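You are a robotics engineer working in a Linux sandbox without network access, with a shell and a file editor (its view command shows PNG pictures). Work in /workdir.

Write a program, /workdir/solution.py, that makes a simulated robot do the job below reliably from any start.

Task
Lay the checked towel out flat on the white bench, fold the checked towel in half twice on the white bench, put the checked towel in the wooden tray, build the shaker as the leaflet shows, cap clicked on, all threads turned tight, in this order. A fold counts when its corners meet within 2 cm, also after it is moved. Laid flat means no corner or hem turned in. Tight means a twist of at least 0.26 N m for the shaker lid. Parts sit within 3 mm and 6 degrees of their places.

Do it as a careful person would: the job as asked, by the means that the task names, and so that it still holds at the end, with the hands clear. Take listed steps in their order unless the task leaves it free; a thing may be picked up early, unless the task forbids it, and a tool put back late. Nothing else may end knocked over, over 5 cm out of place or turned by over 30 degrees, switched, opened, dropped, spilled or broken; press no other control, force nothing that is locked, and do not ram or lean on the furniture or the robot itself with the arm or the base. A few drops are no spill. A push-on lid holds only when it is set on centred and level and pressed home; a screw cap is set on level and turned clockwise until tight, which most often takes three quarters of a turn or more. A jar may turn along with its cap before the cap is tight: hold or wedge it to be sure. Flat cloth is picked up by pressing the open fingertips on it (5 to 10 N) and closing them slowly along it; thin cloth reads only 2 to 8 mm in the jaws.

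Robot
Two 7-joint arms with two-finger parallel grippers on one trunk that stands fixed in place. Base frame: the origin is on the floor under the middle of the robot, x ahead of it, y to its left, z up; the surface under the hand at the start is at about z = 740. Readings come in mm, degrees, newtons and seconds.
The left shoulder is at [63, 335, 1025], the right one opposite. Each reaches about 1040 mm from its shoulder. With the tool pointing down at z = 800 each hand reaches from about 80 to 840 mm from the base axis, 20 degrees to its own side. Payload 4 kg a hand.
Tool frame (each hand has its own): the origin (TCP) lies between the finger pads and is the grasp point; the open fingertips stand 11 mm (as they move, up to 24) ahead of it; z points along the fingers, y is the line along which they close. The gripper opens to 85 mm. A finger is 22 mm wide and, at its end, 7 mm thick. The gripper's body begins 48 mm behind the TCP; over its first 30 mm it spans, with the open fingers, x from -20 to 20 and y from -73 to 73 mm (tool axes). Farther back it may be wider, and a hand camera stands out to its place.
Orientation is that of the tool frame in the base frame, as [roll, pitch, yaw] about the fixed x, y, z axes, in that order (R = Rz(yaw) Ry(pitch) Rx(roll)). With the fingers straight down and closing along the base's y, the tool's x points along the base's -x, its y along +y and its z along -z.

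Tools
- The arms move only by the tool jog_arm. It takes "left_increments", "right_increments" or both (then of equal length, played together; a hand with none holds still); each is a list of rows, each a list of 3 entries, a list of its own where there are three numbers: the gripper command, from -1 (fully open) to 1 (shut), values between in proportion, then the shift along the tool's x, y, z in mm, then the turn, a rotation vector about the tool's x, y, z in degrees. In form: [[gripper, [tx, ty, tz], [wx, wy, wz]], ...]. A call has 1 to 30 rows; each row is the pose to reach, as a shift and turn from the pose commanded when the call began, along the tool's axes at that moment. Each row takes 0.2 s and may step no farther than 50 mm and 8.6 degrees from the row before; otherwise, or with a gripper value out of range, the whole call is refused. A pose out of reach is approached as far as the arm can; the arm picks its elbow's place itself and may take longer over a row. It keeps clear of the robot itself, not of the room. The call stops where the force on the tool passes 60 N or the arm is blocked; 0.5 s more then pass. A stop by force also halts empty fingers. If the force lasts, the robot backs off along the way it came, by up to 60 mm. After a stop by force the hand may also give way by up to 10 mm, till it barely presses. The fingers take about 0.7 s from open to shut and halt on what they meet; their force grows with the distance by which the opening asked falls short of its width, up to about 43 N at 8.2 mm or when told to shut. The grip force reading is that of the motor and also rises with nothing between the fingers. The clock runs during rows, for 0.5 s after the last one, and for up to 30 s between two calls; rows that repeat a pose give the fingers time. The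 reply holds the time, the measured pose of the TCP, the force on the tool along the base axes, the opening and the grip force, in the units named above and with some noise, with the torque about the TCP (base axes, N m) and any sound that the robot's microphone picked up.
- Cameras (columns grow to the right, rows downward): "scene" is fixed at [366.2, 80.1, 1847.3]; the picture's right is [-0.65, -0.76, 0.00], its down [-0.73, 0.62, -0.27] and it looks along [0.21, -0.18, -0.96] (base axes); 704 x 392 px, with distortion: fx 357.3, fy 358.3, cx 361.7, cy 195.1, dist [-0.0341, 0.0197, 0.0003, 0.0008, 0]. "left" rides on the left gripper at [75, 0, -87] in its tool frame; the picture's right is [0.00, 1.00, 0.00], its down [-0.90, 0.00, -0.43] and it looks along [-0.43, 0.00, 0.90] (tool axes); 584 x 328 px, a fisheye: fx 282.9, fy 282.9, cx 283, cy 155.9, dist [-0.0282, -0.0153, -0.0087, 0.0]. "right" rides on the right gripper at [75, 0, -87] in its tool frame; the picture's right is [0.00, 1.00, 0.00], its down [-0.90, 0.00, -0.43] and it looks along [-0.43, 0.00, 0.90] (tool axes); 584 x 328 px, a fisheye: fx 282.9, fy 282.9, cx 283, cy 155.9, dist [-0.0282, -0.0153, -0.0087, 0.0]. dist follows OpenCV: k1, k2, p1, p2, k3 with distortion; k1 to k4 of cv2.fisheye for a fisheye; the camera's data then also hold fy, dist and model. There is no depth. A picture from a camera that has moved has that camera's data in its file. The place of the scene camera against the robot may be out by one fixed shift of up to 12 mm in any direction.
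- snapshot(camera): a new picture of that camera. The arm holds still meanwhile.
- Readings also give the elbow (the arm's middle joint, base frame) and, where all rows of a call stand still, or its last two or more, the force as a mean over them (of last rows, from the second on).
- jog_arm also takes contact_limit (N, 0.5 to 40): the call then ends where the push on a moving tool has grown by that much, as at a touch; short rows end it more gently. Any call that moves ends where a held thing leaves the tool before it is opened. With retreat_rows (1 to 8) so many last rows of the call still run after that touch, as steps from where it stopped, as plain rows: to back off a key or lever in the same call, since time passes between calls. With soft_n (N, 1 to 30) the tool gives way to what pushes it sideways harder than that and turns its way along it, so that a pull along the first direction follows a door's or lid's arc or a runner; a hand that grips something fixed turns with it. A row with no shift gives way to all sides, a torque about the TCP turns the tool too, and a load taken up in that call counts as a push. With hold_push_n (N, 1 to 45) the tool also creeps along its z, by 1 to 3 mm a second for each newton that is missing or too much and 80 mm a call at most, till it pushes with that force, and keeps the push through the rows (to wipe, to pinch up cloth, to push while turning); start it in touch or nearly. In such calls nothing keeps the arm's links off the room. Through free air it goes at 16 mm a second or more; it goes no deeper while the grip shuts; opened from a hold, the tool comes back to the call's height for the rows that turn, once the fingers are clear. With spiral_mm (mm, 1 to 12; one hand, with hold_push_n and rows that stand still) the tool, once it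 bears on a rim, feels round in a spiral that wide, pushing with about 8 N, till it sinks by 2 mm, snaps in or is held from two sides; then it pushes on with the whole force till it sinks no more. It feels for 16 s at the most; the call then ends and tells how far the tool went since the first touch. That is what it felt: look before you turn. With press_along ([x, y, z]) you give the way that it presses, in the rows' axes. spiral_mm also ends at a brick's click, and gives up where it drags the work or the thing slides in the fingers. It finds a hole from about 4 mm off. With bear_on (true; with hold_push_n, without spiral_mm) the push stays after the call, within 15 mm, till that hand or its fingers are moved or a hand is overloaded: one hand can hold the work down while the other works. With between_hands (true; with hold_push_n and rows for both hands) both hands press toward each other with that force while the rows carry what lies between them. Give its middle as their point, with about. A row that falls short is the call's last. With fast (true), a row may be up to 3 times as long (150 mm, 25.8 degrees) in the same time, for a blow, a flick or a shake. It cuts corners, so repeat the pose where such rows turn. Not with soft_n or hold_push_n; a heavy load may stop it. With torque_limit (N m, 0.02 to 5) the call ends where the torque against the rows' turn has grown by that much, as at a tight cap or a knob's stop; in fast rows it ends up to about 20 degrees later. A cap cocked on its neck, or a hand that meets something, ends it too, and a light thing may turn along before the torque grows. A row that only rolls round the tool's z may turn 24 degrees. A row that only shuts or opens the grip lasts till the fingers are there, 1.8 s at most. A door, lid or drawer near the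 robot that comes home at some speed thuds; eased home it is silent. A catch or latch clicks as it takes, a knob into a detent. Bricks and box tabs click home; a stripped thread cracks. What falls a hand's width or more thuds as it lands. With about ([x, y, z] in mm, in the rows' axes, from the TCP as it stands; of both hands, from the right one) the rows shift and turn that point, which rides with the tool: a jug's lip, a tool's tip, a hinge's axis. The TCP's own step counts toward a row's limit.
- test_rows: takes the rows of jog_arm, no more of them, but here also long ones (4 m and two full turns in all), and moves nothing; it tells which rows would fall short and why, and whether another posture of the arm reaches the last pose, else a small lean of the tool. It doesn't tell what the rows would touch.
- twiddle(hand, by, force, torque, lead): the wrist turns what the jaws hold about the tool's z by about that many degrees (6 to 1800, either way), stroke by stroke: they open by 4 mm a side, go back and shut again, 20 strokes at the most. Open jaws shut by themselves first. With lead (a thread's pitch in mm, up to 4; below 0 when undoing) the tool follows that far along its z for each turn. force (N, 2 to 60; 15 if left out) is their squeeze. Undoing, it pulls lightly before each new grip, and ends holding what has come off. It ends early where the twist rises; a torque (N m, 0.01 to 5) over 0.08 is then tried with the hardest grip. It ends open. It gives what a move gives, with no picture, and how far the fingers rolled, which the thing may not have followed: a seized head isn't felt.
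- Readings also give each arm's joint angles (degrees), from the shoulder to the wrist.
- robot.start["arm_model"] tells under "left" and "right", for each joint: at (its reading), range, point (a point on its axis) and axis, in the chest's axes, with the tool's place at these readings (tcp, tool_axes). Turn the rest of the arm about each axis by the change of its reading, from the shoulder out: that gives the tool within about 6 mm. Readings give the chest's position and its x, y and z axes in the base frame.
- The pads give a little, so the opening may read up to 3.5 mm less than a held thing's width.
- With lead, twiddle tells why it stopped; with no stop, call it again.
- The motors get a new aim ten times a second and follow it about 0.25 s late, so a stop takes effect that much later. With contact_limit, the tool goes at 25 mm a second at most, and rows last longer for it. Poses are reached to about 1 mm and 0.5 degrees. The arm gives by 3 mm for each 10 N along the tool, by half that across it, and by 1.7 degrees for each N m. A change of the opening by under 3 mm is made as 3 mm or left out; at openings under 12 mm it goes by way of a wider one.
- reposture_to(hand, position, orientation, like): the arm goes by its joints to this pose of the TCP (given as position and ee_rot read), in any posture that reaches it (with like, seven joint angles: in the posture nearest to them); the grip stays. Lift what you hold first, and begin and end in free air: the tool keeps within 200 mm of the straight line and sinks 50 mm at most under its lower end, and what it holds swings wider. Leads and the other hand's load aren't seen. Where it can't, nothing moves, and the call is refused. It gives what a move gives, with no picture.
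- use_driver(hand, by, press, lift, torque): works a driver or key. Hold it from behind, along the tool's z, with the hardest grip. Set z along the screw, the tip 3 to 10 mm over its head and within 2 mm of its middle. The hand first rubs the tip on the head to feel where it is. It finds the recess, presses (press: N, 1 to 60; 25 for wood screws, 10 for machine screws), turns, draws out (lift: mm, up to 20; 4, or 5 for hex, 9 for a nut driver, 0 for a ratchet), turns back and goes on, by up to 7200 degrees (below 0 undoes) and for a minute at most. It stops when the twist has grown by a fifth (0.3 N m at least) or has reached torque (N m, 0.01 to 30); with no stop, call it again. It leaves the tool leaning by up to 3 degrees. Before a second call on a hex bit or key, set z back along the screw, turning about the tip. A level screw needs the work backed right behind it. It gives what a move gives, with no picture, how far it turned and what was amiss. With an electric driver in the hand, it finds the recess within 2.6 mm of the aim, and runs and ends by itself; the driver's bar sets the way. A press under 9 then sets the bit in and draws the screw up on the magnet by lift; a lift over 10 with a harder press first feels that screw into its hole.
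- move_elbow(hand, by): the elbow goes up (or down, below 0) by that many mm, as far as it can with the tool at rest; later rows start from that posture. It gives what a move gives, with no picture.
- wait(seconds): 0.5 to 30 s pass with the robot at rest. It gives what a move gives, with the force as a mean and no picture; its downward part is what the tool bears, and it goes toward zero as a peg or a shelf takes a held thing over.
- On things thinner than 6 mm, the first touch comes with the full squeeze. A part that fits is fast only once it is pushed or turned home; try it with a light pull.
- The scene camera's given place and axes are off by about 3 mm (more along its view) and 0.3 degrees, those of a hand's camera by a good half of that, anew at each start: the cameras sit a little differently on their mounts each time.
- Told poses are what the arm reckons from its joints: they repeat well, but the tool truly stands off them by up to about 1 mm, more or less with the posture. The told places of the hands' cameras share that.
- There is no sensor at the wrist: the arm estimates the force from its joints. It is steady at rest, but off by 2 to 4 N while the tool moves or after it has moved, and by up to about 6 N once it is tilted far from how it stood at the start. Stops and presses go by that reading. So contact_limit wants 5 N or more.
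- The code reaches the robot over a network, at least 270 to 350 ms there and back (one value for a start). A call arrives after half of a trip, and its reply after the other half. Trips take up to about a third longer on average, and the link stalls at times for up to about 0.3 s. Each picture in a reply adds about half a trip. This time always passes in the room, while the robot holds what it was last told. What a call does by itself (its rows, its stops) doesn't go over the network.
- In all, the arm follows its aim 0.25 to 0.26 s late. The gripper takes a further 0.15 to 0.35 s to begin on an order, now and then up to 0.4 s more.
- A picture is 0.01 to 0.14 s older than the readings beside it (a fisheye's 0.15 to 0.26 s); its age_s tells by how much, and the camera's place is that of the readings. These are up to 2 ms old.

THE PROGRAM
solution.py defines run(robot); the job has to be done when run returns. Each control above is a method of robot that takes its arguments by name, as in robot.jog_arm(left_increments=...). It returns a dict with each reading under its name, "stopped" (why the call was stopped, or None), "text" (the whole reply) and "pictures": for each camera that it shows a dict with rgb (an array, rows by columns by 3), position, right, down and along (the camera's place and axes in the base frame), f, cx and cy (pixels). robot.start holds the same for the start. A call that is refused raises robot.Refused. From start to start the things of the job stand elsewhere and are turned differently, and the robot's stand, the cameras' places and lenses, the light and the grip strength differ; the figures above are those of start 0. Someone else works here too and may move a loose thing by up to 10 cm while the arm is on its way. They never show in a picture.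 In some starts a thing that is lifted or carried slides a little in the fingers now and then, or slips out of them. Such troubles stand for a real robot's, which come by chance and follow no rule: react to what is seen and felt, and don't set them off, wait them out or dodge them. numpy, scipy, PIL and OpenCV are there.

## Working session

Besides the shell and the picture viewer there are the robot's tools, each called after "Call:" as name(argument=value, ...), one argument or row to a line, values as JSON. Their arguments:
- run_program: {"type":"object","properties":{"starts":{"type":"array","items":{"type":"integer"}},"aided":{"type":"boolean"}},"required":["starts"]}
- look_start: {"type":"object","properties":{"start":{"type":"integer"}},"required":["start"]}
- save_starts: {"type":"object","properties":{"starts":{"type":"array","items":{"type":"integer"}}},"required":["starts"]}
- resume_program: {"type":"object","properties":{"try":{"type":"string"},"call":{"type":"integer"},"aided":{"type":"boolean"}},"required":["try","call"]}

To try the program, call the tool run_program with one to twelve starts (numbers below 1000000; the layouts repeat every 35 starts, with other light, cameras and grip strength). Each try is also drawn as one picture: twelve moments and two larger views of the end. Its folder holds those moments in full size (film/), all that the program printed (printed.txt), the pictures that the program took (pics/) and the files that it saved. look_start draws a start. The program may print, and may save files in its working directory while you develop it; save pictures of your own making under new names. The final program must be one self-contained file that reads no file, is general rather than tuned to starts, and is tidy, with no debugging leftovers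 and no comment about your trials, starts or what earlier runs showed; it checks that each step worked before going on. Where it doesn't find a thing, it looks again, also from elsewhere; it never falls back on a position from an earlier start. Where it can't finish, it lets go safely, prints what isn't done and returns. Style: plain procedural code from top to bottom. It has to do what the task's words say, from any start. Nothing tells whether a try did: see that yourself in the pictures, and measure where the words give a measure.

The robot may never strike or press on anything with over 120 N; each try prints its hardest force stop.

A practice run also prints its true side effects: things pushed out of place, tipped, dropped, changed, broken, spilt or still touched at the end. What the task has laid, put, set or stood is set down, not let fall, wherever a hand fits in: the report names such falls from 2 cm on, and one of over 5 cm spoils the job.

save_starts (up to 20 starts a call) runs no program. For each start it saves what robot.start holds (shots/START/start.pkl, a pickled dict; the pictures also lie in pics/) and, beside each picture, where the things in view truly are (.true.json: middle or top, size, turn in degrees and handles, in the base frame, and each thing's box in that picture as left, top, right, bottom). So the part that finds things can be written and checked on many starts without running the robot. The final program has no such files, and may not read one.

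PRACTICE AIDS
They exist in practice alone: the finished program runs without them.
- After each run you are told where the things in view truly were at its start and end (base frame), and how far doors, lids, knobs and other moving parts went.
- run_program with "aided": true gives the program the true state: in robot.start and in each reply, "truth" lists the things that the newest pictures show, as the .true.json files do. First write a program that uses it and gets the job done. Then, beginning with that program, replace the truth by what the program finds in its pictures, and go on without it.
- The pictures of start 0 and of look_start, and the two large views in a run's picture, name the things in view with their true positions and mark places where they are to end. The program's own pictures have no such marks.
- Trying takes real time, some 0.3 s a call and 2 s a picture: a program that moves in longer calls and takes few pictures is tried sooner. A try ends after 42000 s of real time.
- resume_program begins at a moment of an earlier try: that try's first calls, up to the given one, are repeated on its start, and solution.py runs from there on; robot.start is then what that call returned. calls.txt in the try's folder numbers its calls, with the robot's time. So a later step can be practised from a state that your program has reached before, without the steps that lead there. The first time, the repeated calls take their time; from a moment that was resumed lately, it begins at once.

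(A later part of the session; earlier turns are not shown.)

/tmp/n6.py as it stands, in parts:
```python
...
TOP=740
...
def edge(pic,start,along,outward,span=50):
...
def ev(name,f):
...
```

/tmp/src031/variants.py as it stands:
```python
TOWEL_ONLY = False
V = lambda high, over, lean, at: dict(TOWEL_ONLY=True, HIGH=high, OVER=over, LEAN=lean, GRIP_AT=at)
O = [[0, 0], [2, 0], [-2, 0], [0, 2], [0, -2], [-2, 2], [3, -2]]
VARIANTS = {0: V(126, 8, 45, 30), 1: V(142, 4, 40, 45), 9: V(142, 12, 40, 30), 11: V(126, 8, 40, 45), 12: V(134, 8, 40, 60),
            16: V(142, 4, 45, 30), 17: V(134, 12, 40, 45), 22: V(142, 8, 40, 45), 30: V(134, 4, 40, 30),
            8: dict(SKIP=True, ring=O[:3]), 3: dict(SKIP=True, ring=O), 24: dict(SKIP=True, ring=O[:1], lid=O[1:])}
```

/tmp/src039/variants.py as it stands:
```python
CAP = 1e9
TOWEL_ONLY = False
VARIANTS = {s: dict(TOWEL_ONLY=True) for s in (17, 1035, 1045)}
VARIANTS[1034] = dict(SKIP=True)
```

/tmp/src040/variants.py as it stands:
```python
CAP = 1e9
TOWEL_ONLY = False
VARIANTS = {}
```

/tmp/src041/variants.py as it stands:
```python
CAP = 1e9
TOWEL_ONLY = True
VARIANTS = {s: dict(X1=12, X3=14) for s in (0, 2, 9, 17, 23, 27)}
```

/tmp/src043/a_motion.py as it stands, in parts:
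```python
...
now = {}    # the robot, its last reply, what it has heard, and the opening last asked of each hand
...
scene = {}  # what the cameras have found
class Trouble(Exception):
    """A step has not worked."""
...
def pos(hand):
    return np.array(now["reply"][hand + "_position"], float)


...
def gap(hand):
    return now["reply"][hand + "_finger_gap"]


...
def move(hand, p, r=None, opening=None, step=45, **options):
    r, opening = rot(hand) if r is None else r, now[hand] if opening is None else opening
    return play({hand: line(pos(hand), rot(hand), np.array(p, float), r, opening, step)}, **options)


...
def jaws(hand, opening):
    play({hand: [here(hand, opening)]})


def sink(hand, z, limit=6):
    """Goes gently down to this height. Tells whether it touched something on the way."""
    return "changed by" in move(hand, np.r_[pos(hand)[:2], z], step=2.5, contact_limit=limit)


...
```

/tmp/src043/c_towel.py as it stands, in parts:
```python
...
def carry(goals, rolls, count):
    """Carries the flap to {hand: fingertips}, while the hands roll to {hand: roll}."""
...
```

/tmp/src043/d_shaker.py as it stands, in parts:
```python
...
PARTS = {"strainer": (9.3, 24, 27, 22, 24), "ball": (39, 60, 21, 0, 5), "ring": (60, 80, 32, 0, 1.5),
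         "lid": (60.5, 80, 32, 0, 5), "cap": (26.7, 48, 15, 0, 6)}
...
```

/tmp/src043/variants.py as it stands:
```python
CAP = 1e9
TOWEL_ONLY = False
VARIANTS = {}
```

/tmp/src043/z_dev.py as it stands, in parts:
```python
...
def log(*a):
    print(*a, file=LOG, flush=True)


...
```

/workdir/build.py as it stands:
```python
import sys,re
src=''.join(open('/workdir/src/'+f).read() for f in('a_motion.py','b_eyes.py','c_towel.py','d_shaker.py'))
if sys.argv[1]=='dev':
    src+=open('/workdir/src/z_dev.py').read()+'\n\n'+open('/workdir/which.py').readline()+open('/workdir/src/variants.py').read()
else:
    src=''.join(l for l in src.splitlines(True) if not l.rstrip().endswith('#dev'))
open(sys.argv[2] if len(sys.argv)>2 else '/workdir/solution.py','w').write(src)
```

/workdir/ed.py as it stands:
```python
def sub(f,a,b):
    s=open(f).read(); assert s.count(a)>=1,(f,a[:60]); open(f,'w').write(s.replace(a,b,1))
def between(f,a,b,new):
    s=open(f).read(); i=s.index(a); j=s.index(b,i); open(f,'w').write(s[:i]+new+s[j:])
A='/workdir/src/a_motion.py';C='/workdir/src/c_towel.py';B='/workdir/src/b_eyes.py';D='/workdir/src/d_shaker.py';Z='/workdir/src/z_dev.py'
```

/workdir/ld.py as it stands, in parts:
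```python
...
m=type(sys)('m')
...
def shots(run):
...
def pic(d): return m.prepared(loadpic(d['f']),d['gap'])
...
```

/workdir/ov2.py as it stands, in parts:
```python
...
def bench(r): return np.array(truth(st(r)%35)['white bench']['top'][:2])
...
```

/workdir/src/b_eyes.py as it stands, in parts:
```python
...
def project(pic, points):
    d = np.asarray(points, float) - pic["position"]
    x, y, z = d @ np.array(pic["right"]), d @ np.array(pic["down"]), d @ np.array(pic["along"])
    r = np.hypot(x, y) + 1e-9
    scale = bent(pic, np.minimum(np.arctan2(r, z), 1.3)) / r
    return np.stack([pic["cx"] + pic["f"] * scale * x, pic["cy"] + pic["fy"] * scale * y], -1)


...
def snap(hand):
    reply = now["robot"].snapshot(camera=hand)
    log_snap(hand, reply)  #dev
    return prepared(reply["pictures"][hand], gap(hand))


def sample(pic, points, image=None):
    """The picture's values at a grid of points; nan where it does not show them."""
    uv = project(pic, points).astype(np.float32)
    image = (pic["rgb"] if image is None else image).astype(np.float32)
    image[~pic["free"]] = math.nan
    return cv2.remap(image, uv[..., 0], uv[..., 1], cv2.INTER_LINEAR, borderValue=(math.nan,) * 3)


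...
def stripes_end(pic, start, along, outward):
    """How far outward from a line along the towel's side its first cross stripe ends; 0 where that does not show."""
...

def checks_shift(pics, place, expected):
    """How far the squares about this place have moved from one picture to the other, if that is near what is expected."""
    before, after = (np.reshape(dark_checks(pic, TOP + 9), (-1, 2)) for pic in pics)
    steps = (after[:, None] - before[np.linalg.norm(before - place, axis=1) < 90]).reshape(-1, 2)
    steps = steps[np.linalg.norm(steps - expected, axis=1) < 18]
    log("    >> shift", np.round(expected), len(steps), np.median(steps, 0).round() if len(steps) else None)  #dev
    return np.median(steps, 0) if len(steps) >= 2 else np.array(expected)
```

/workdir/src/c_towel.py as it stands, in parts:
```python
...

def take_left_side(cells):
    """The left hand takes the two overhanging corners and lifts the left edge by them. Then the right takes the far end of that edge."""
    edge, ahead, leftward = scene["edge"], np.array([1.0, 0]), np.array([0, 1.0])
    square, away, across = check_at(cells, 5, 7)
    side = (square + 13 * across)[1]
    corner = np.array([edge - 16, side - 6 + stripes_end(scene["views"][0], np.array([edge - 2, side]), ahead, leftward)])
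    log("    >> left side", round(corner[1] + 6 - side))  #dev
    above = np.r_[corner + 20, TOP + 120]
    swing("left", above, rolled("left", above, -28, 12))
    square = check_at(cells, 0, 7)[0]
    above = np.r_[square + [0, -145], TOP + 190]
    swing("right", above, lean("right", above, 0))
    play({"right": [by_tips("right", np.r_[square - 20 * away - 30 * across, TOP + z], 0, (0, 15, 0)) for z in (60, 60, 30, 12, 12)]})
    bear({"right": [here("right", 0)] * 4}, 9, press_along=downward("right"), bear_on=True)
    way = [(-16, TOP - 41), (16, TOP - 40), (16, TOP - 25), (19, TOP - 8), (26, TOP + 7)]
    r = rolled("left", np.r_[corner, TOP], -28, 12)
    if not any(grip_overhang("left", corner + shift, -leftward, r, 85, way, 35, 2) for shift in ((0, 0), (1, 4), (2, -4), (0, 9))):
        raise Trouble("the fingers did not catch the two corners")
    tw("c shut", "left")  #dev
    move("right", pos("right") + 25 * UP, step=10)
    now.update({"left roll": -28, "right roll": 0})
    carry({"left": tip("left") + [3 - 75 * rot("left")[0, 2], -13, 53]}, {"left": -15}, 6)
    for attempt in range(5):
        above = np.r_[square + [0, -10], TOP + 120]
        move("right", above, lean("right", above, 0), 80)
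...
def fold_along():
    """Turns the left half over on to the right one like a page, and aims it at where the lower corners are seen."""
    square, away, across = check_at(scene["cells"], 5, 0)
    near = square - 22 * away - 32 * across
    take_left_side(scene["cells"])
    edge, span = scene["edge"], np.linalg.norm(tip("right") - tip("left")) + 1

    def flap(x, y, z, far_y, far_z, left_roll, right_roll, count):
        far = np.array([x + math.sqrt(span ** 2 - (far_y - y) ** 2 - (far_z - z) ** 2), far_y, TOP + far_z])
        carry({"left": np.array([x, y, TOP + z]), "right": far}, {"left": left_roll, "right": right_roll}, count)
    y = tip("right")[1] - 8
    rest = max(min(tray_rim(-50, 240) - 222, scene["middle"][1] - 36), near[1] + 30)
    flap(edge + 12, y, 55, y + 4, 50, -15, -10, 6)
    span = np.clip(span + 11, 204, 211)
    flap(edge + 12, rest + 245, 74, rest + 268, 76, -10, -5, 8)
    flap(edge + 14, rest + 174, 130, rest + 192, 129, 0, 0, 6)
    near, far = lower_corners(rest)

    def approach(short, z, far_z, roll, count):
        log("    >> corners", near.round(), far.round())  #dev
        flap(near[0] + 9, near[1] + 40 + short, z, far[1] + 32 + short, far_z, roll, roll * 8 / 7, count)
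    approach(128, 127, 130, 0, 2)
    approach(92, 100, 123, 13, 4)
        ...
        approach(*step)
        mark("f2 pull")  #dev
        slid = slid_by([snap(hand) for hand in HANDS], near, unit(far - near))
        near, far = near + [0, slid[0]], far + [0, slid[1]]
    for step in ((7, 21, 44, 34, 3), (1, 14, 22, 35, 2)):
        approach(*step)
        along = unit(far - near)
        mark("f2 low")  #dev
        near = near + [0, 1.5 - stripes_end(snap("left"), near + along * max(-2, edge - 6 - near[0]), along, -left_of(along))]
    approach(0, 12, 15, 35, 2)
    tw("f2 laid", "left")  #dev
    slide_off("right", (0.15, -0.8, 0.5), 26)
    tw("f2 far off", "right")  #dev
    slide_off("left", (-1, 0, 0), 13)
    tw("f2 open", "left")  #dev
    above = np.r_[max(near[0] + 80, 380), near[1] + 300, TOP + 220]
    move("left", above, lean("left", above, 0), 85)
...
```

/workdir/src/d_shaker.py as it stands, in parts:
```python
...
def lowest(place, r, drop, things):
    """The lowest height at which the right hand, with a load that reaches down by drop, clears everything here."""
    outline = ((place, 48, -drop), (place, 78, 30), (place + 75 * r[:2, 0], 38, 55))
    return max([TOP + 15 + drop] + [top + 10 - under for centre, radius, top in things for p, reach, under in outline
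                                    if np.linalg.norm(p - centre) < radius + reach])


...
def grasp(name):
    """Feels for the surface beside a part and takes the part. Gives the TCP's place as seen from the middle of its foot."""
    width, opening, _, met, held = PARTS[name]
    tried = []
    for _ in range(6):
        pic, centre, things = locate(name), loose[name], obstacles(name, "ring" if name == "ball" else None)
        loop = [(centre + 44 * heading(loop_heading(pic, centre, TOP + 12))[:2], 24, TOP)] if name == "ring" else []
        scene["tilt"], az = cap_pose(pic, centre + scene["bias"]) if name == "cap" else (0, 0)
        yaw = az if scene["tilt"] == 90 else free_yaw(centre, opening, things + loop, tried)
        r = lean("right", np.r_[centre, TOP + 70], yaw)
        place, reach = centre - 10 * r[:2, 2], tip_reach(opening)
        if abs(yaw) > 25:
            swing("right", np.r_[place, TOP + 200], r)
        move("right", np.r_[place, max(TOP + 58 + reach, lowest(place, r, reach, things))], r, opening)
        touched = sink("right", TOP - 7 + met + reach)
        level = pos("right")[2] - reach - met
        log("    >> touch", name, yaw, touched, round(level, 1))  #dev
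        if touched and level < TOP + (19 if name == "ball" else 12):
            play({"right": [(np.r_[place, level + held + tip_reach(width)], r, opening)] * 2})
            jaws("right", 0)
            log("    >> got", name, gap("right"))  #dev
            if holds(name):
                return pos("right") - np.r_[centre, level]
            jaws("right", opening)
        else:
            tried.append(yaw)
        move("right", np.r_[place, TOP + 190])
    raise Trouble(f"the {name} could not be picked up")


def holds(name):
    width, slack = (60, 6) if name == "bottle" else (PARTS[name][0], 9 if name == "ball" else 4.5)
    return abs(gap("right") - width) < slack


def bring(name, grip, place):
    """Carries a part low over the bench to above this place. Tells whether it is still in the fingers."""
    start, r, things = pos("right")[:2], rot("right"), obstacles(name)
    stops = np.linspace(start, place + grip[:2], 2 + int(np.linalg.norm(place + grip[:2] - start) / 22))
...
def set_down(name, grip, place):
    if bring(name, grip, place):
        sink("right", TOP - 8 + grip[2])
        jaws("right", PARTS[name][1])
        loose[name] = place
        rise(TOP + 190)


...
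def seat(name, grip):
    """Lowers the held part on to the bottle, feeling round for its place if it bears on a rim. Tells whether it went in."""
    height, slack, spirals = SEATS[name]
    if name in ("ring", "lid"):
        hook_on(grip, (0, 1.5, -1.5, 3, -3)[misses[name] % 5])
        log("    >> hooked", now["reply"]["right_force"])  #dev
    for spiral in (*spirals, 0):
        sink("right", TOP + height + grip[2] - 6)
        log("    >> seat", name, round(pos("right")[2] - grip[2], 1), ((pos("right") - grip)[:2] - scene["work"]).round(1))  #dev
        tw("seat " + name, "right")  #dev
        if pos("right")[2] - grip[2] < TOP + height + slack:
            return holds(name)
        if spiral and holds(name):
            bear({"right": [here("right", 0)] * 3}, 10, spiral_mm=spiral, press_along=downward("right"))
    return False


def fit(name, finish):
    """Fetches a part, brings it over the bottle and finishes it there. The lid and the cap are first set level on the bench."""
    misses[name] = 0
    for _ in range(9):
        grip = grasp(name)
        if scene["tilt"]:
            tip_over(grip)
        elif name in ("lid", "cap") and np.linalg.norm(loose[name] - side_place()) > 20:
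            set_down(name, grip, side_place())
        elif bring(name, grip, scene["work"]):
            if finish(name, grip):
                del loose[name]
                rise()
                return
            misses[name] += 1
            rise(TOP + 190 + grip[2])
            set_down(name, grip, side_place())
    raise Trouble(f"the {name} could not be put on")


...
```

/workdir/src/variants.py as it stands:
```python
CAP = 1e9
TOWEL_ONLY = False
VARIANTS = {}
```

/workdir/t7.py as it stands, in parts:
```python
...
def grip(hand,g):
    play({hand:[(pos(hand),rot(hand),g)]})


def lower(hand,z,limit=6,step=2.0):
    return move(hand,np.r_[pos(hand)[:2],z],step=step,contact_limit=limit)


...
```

View /tmp/v.png

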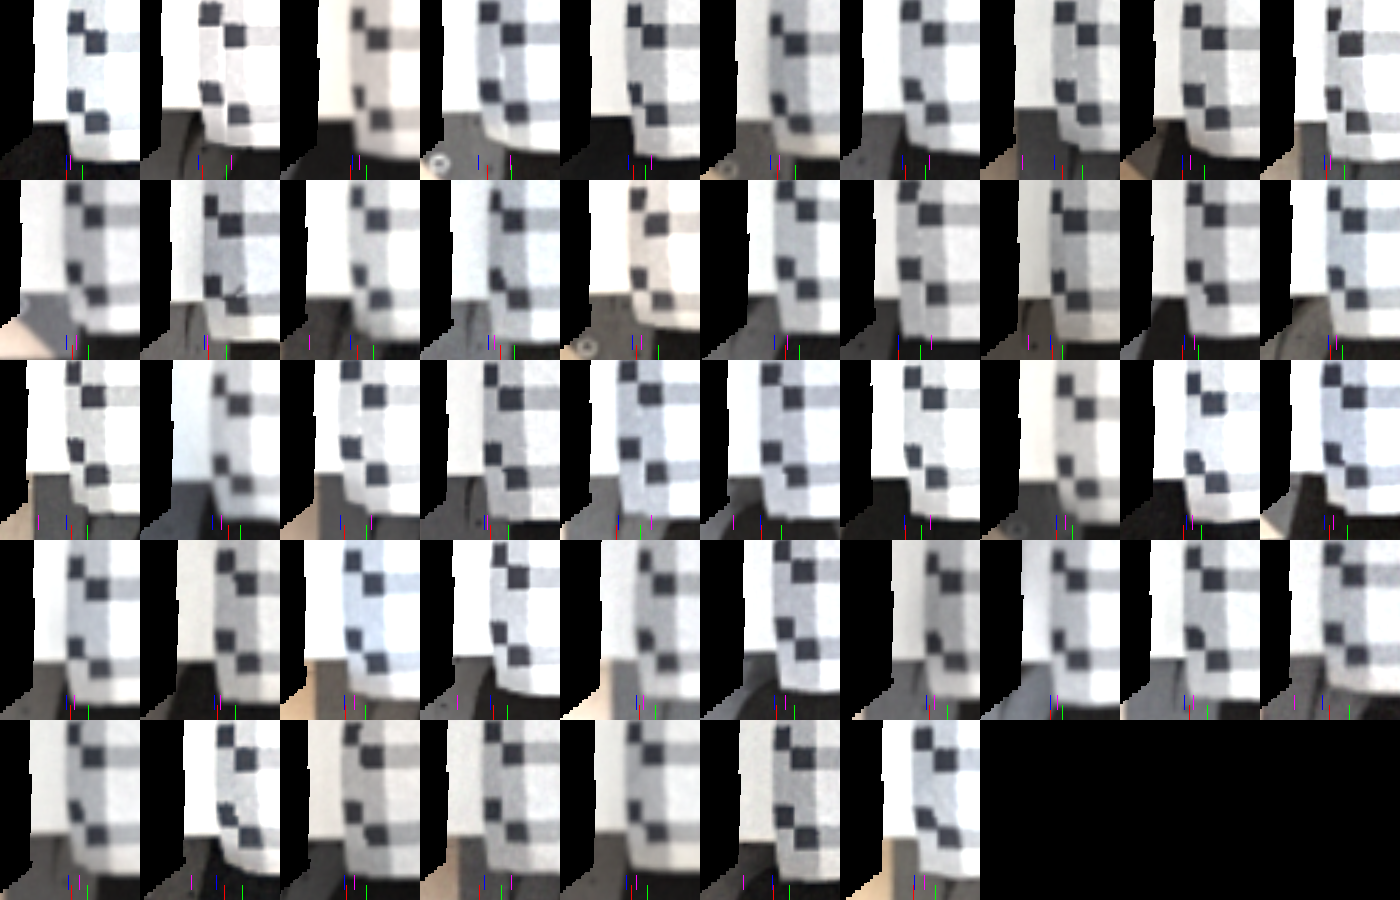

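```bash
cd /workdir; cat > /tmp/n8.py <<'E'
import sys,re,glob,ast,numpy as np
from scipy.spatial.transform import Rotation as R
tip=lambda p:p[0]+24*R.from_euler('xyz',p[1],degrees=True).as_matrix()[:,2]
for d in sorted(glob.glob('/workdir/runs/0[4-9]*')):
    n=int(d.split('/')[-1][:3])
    if n<int(sys.argv[1]): continue
    pose={};out=[];sp=[]
    for l in open(d+'/log.txt'):
        k=re.match(r'\d+ t \S+ (\w) (\[.*?\]) (\[.*?\]) F (\[.*?\])',l)
        if k:
            pose[k[1]]=[np.array(ast.literal_eval(v),float) for v in k.groups()[1:]]
            if 'flap/carry' in l and k[1]=='r':
                out.append((pose['l'][2][0]-pose['r'][2][0])/2);sp.append(np.linalg.norm(tip(pose['l'])-tip(pose['r'])))
    if out: print(d.split('/')[-1].ljust(14),' '.join(f'{v:4.1f}' for v in out),'|',' '.join(f'{v:3.0f}' for v in sp))
E
python3 /tmp/n8.py 41
```

```text
041_start0     -0.4  3.4  5.0  6.7  8.1  7.1  7.9  9.3  7.8  9.1 | 201 207 209 210 210 210 211 212 211 211
041_start1     -0.0  0.3  0.5 -0.2  0.2 -0.1 -0.4 -1.5  1.4 -0.6 | 203 209 212 211 211 211 211 211 212 211
041_start14     0.7  5.7  7.8  8.8  8.6  8.0  8.3  8.1  8.2  8.9 | 200 207 208 209 210 210 211 211 210 210
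041_start17     1.5  2.1  0.6  0.8  1.4  1.7  1.5  0.2 -0.2  0.0 | 198 211 209 210 210 209 210 210 210 210
041_start2      1.0  0.9  1.5  1.1  0.6  0.6  1.1  0.2  1.2  1.9 | 195 206 208 208 208 207 207 208 207 208
041_start20    -0.3  0.8  0.3  0.8  0.7  0.8  0.8  0.0 -0.6 -0.6 | 200 211 211 211 210 211 211 211 211 211
041_start21     0.6  1.0  1.4  0.8  0.8  1.4  0.8  1.2  0.5  1.1 | 199 209 210 210 210 210 210 211 209 211
041_start23    -0.2  0.3 -0.2 -0.2  0.5  0.4  0.6  1.5  1.9  0.5 | 196 205 207 206 206 207 206 207 207 206
041_start27     0.6  0.2 -0.3 -0.1 -0.6  0.0 -0.6 -0.8 -1.8 -2.3 | 201 210 211 211 211 210 212 211 210 211
041_start28     1.4  6.9  9.4 10.7 12.1 11.1 12.3 13.6 13.3 13.3 | 195 201 204 205 206 206 207 207 207 207
041_start32    -0.4 -1.0  1.2  1.3 -0.1  0.0  1.7  0.6  0.2  0.1 | 195 206 207 207 207 207 208 207 207 207
041_start9      0.8  1.4  1.3  1.1  1.1  1.9  2.1  2.3  1.3  1.5 | 201 210 210 212 212 211 211 212 211 211
043_start1052   0.0  3.4  4.5  3.9  2.5  4.0  4.5  4.3  4.5  4.8 | 197 207 208 209 209 210 209 208 208 208
043_start1054   0.0  0.6  1.4  1.2  1.1  2.2  2.2  1.4  0.9  1.4 | 200 210 211 211 211 211 211 211 211 211
043_start1055   0.6  0.9  0.1  0.3  0.6  0.3 -0.1 -0.2 -0.3 -0.3 | 200 211 211 212 210 212 211 211 212 210
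043_start1056  -0.1 -1.0 -0.5  0.2 -0.2  2.1  1.5  1.5  0.7 -0.4 | 198 207 210 208 207 207 209 208 208 208
043_start1058   0.3  2.5  3.5  4.8  6.0  4.6  5.8  5.5  5.9  6.3 | 195 205 206 206 206 206 206 207 207 207
043_start1062   0.0  0.4  0.2 -0.1  0.6  0.0 -0.2 -0.5 -0.2 -0.9 | 198 209 209 210 210 209 210 210 209 210
043_start1074   1.0  1.2  0.7  0.3  0.4  0.6  0.5 -0.2 -0.4  0.6 | 200 210 211 211 210 211 211 210 211 210
043_start1076   0.6  2.8  3.4  3.6  3.7  4.2  4.2  5.0  5.2  4.9 | 193 204 205 204 205 205 205 205 205 205
043_start1077  -1.2  2.4  4.2  4.0  4.4  2.5  3.9  3.4  4.3  4.4 | 202 208 209 210 211 211 211 211 211 210
043_start1081   0.8  0.2  1.6  0.6  1.2  0.6  0.3  1.0  0.9  1.5 | 199 209 210 210 211 210 210 211 211 210
043_start1083  -0.6  2.1  2.9  3.6  2.4  2.9  3.9  4.8  5.0  7.2 | 196 207 208 208 209 208 208 208 207 208
043_start1084   0.3  0.8  1.3  1.4  1.5  0.8  1.9  1.6  0.8  0.6 | 204 212 211 211 212 210 212 211 211 210
```

```bash
cd /workdir; cat > /tmp/n9.py <<'E'
import sys;sys.path.insert(0,'/workdir')
from ov2 import *
def shade(p,ys,zs):
    ax=np.array([p['right'],p['down'],p['along']]).T@np.array([[0,1,0],[-.9,0,-.43],[-.43,0,.9]])
    pts=np.array([p['position']+ax@(np.array([14,y,z])-[75,0,-87]) for y in ys for z in zs])
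    u,v=np.int32(m.project(p,pts)).T
    return np.median(p['rgb'][v,u].mean(-1))
for l in open('/tmp/order.txt'):
    n,s=l.split();r=f'/workdir/runs/{n}_start{s}'
    S=shots(r);o=[]
    for t in ('f2 top','f2 pull','f2 laid'):
        ds=[d for d in S if d['tag']==t and d['cam']=='left']
        if ds:
            p=pic(ds[0]);o+=[shade(p,(-14,-12,-10),(-12,-10,-8)),shade(p,(-13,-11,-9),(-15,-13,-11)),shade(p,(14,12,10),(-12,-10,-8))]
    print(n,s,' '.join(f'{v:.2f}'+(' |' if k%3==2 else '') for k,v in enumerate(o)))
E
python3 /tmp/n9.py | tail -47
```

```text
040 1042 0.29 0.28 0.14 | 0.29 0.28 1.49 | 0.28 0.27 0.67 |
040 1022 0.67 0.34 0.15 | 0.24 0.20 0.10 | 0.24 0.19 0.07 |
043 1081 0.30 0.27 0.58 | 0.30 0.27 0.20 | 0.26 0.25 0.17 |
039 1026 0.20 0.21 0.21 | 0.25 0.28 0.12 | 0.24 0.23 0.13 |
041 20 0.24 0.24 0.24 | 0.26 0.25 0.13 | 0.25 0.23 0.12 |
039 1033 0.28 0.25 0.22 | 0.38 0.35 0.30 | 0.27 0.25 0.17 |
043 1058 0.30 0.35 0.16 | 0.27 0.29 1.16 | 0.27 0.26 0.77 |
040 1043 1.36 0.39 0.26 | 0.49 0.35 0.09 | 0.55 0.35 0.06 |
041 21 0.29 0.28 0.20 | 0.52 0.29 0.20 | 0.53 0.25 0.13 |
043 1052 0.19 0.20 0.95 | 0.18 0.16 0.15 | 0.22 0.20 0.80 |
040 1037 0.26 0.24 0.17 | 0.33 0.31 0.20 | 0.28 0.26 0.11 |
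041 17 0.32 0.31 0.27 | 0.39 0.42 0.12 | 0.36 0.36 0.18 |
039 1045 0.16 0.18 0.32 | 0.20 0.20 0.14 | 0.22 0.23 0.61 |
040 1029 0.26 0.25 0.22 | 0.32 0.33 0.19 | 0.27 0.26 0.16 |
040 1030 0.35 0.33 0.21 | 0.28 0.27 0.15 | 0.25 0.25 0.13 |
041 32 0.39 0.36 0.16 | 0.20 0.19 0.39 | 0.23 0.22 0.11 |
043 1076 0.21 0.25 0.62 | 0.30 0.31 0.24 | 0.24 0.25 0.45 |
041 23 0.19 0.19 0.18 | 0.24 0.26 0.13 | 0.21 0.22 0.13 |
043 1074 0.26 0.28 0.17 | 0.38 0.39 0.23 | 0.35 0.33 0.19 |
040 1016 0.31 0.30 0.23 | 0.38 0.38 0.19 | 0.30 0.30 0.15 |
043 1083 0.22 0.23 0.20 | 0.44 0.31 0.17 | 0.49 0.24 0.16 |
041 2 0.20 0.21 0.16 | 0.22 0.23 0.12 | 0.24 0.25 0.15 |
043 1056 0.38 0.33 0.16 | 0.22 0.22 0.11 | 0.20 0.22 0.10 |
039 1044 1.37 0.28 0.27 | 0.63 0.36 0.16 | 0.45 0.31 0.07 |
040 1047 0.36 0.34 0.23 | 0.37 0.34 0.82 | 0.31 0.27 0.08 |
039 1028 0.19 0.19 0.16 | 0.35 0.28 0.15 | 0.39 0.25 0.09 |
039 1024 0.22 0.22 0.17 | 0.30 0.29 0.13 | 0.24 0.22 0.14 |
043 1062 0.30 0.25 0.17 | 0.30 0.29 0.14 | 0.26 0.25 0.14 |
040 1040 0.36 0.32 0.18 | 0.24 0.22 0.12 | 0.23 0.21 0.11 |
041 14 0.21 0.21 0.21 | 0.33 0.32 0.16 | 0.27 0.28 0.13 |
043 1054 0.95 0.30 0.15 | 0.42 0.21 0.14 | 0.44 0.23 0.11 |
043 1055 0.66 0.43 0.18 | 0.27 0.23 0.14 | 0.25 0.21 0.11 |
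041 27 0.35 0.33 0.23 | 0.35 0.34 0.36 | 0.29 0.30 0.18 |
041 0 0.28 0.27 0.21 | 0.32 0.29 0.16 | 0.28 0.27 0.17 |
041 1 0.33 0.27 0.18 | 0.23 0.20 0.16 | 0.23 0.21 0.11 |
039 17 0.34 0.33 0.29 | 0.38 0.39 0.10 | 0.35 0.33 0.15 |
041 28 0.31 0.30 0.30 | 0.24 0.23 0.14 | 0.27 0.26 0.21 |
039 1018 0.28 0.28 0.25 | 0.39 0.42 0.29 | 0.29 0.29 0.18 |
039 1031 0.24 0.27 0.22 | 0.31 0.34 0.17 | 0.21 0.23 0.06 |
041 9 0.30 0.29 0.29 | 0.40 0.38 0.21 | 0.31 0.31 0.18 |
040 1015 0.32 0.33 0.13 | 0.24 0.23 0.08 | 0.23 0.22 0.06 |
039 1035 0.23 0.22 0.22 | 0.40 0.39 0.14 | 0.28 0.27 0.08 |
039 1025 0.51 0.52 0.14 | 0.55 0.63 0.10 | 0.56 0.59 0.09 |
040 1036 0.67 0.68 0.42 | 0.50 0.60 0.18 | 0.41 0.44 0.19 |
043 1084 0.61 0.30 0.19 | 0.88 0.93 0.27 | 0.59 0.32 0.12 |
040 1038 0.52 0.41 0.13 | 0.62 0.49 0.15 | 0.57 0.47 0.10 |
043 1077 0.69 0.54 0.21 | 0.98 0.78 0.30 | 0.57 0.42 0.09 |
```

```bash
cd /workdir; cat > /tmp/ed44.py <<'E'
import sys;sys.path.insert(0,'/workdir')
from ed import *
sub(D,"return max([TOP + 15 + drop]","return max([TOP + 21 + drop]")
sub(D,'''            if holds(name):
                return pos("right") - np.r_[centre, level]
            jaws("right", opening)
        else:
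            tried.append(yaw)
        move("right", np.r_[place, TOP + 190])
    raise Trouble(f"the {name} could not be picked up")


def holds(name):
    width, slack = (60, 6) if name == "bottle" else (PARTS[name][0], 9 if name == "ball" else 4.5)
    return abs(gap("right") - width) < slack
''','''            if holds(name):
                return pos("right") - np.r_[centre, level - 20 * by_wall(name)]
            jaws("right", opening)
        tried.append(yaw)
        move("right", np.r_[place, TOP + 190])
    raise Trouble(f"the {name} could not be picked up")


def by_wall(name):
    """Whether one finger has gone inside the ring, as it does where the ring lies askew. The ring then hangs lower."""
    return name == "ring" and 3 < gap("right") < 8


def holds(name):
    width, slack = (60, 6) if name == "bottle" else (PARTS[name][0], 9 if name == "ball" else 4.5)
    return abs(gap("right") - width) < slack or by_wall(name)
''')
sub(D,'sink("right", TOP - 8 + grip[2])','sink("right", TOP + 10)')
sub(D,'''        if pos("right")[2] - grip[2] < TOP + height + slack:
            return holds(name)
''','''        proud = pos("right")[2] - grip[2] - TOP - height
        if proud < slack:
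            return proud > -5 and holds(name) and not by_wall(name)
''')
sub(D,'''        elif name in ("lid", "cap") and np.linalg''','''        elif by_wall(name) or name in ("lid", "cap") and np.linalg''')
sub(D,"The lid and the cap are first set level on the bench.","What may be askew is first set level on the bench.")
sub(B,'''def checks_shift(''','''def side_line(pic, start, along, outward):
    """How far outward from start the thin dark line of the towel's side runs, seen from close by."""
    offsets, best = np.arange(-20, 24, 0.5), (0, 0)
    for slope in np.arange(-0.2, 0.21, 0.04):
        points = np.array([[np.r_[start + along * k + outward * (s + slope * k), TOP + 3] for s in offsets] for k in np.arange(0, 50, 1.5)])
        grey = np.log(sample(pic, points).mean(-1) + 0.05)
        inner, middle, outer = grey[:, :-8], grey[:, 4:-4], grey[:, 8:]
        like = np.clip(np.minimum(inner, outer) - middle, -0.1, 0.1) + 0.3 * np.clip(outer - inner, -0.2, 0.2)
        score = np.nansum(like, 0) / np.maximum(np.isfinite(like).sum(0), 10)
        best = max(best, (score.max(), offsets[4 + score.argmax()]))
    return best[1]


def checks_shift(''')
sub(C,'near = near + [0, 1.5 - stripes_end(snap("left"),','near = near + [0, 2 - side_line(snap("left"),')
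sub(C,'r, 85, way, 35, 2)','r, 85, way, 33, 2)')
sub(C,'near[1] + 40 + short','near[1] + 39 + short')
sub(C,'''    edge, span = scene["edge"], np.linalg.norm(tip("right") - tip("left")) + 1

    def flap(x, y, z, far_y, far_z, left_roll, right_roll, count):
        far = np.array([x + math.sqrt(span ** 2 - (far_y - y) ** 2 - (far_z - z) ** 2), far_y, TOP + far_z])
        carry({"left": np.array([x, y, TOP + z]), "right": far}, {"left": left_roll, "right": right_roll}, count)
''','''    edge, span, slack = scene["edge"], np.linalg.norm(tip("right") - tip("left")) + 1, math.inf

    def flap(x, y, z, far_y, far_z, left_roll, right_roll, count):
        """Carries the flap on, and brings the hands closer for the next step where they stretch its edge."""
        nonlocal span
        far = np.array([x + math.sqrt(span ** 2 - (far_y - y) ** 2 - (far_z - z) ** 2), far_y, TOP + far_z])
        carry({"left": np.array([x, y, TOP + z]), "right": far}, {"left": left_roll, "right": right_roll}, count)
        if tension() > slack + 1.8:
            span = max(span - tension() + slack, 195)
''')
sub(C,'''    span = np.clip(span + 11, 204, 211)
''','''    span, slack = np.clip(span + 11, 204, 211), np.clip(tension(), 0, 1.5)
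''')
sub(C,'''def take_left_side(''','''def tension():
    return (now["reply"]["left_force"][0] - now["reply"]["right_force"][0]) / 2


def take_left_side(''')
E
python3 /tmp/ed44.py && python3 build.py dev && python3 /tmp/names.py | grep -v unused; cat > /tmp/n10.py <<'E'
exec(open('/tmp/n6.py').read().split("ev('old'")[0])
import time;t=time.time()
ev('side_line',m.side_line);print((time.time()-t)/92)
E
python3 /tmp/n10.py; cat /tmp/names.py | head -30
```

```text
UNDEF cap_trial CAPS
1906 lines, longest 5734
side_line 92 med -2.2 sd 2.35 [((39, 1044, 0), -7), ((40, 1047, 0), -6), ((41, 2, 2), 7)] []
0.22462807012640912
import ast,sys,builtins,symtable
src=open('/workdir/solution.py').read();t=symtable.symtable(src,'s','exec')
G={s.get_name() for s in t.get_symbols() if s.is_assigned() or s.is_imported() or s.is_namespace()};used=set()
def walk(t):
    for s in t.get_symbols():
        if s.is_global() and s.is_referenced():
            used.add(s.get_name())
            if s.get_name() not in G and not hasattr(builtins,s.get_name()): print('UNDEF',t.get_name(),s.get_name())
        if t.get_type()=='function' and s.is_local() and not s.is_referenced() and s.get_name() not in('_','.0') and not any(s.get_name() in [x.get_name() for x in c.get_symbols()] for c in t.get_children()): print('unused',t.get_name(),s.get_name())
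    for c in t.get_children(): walk(c)
walk(t);used|={s.get_name() for s in t.get_symbols() if s.is_referenced()};print('unused globals',G-used)
print(len(src.split('\n')),'lines, longest',max(map(len,src.split('\n'))))
```

```bash
cd /workdir; rm -rf /tmp/src044; cp -r src /tmp/src044; grep -n "CAP" src/variants.py
```

```text
1:CAP = 1e9
```

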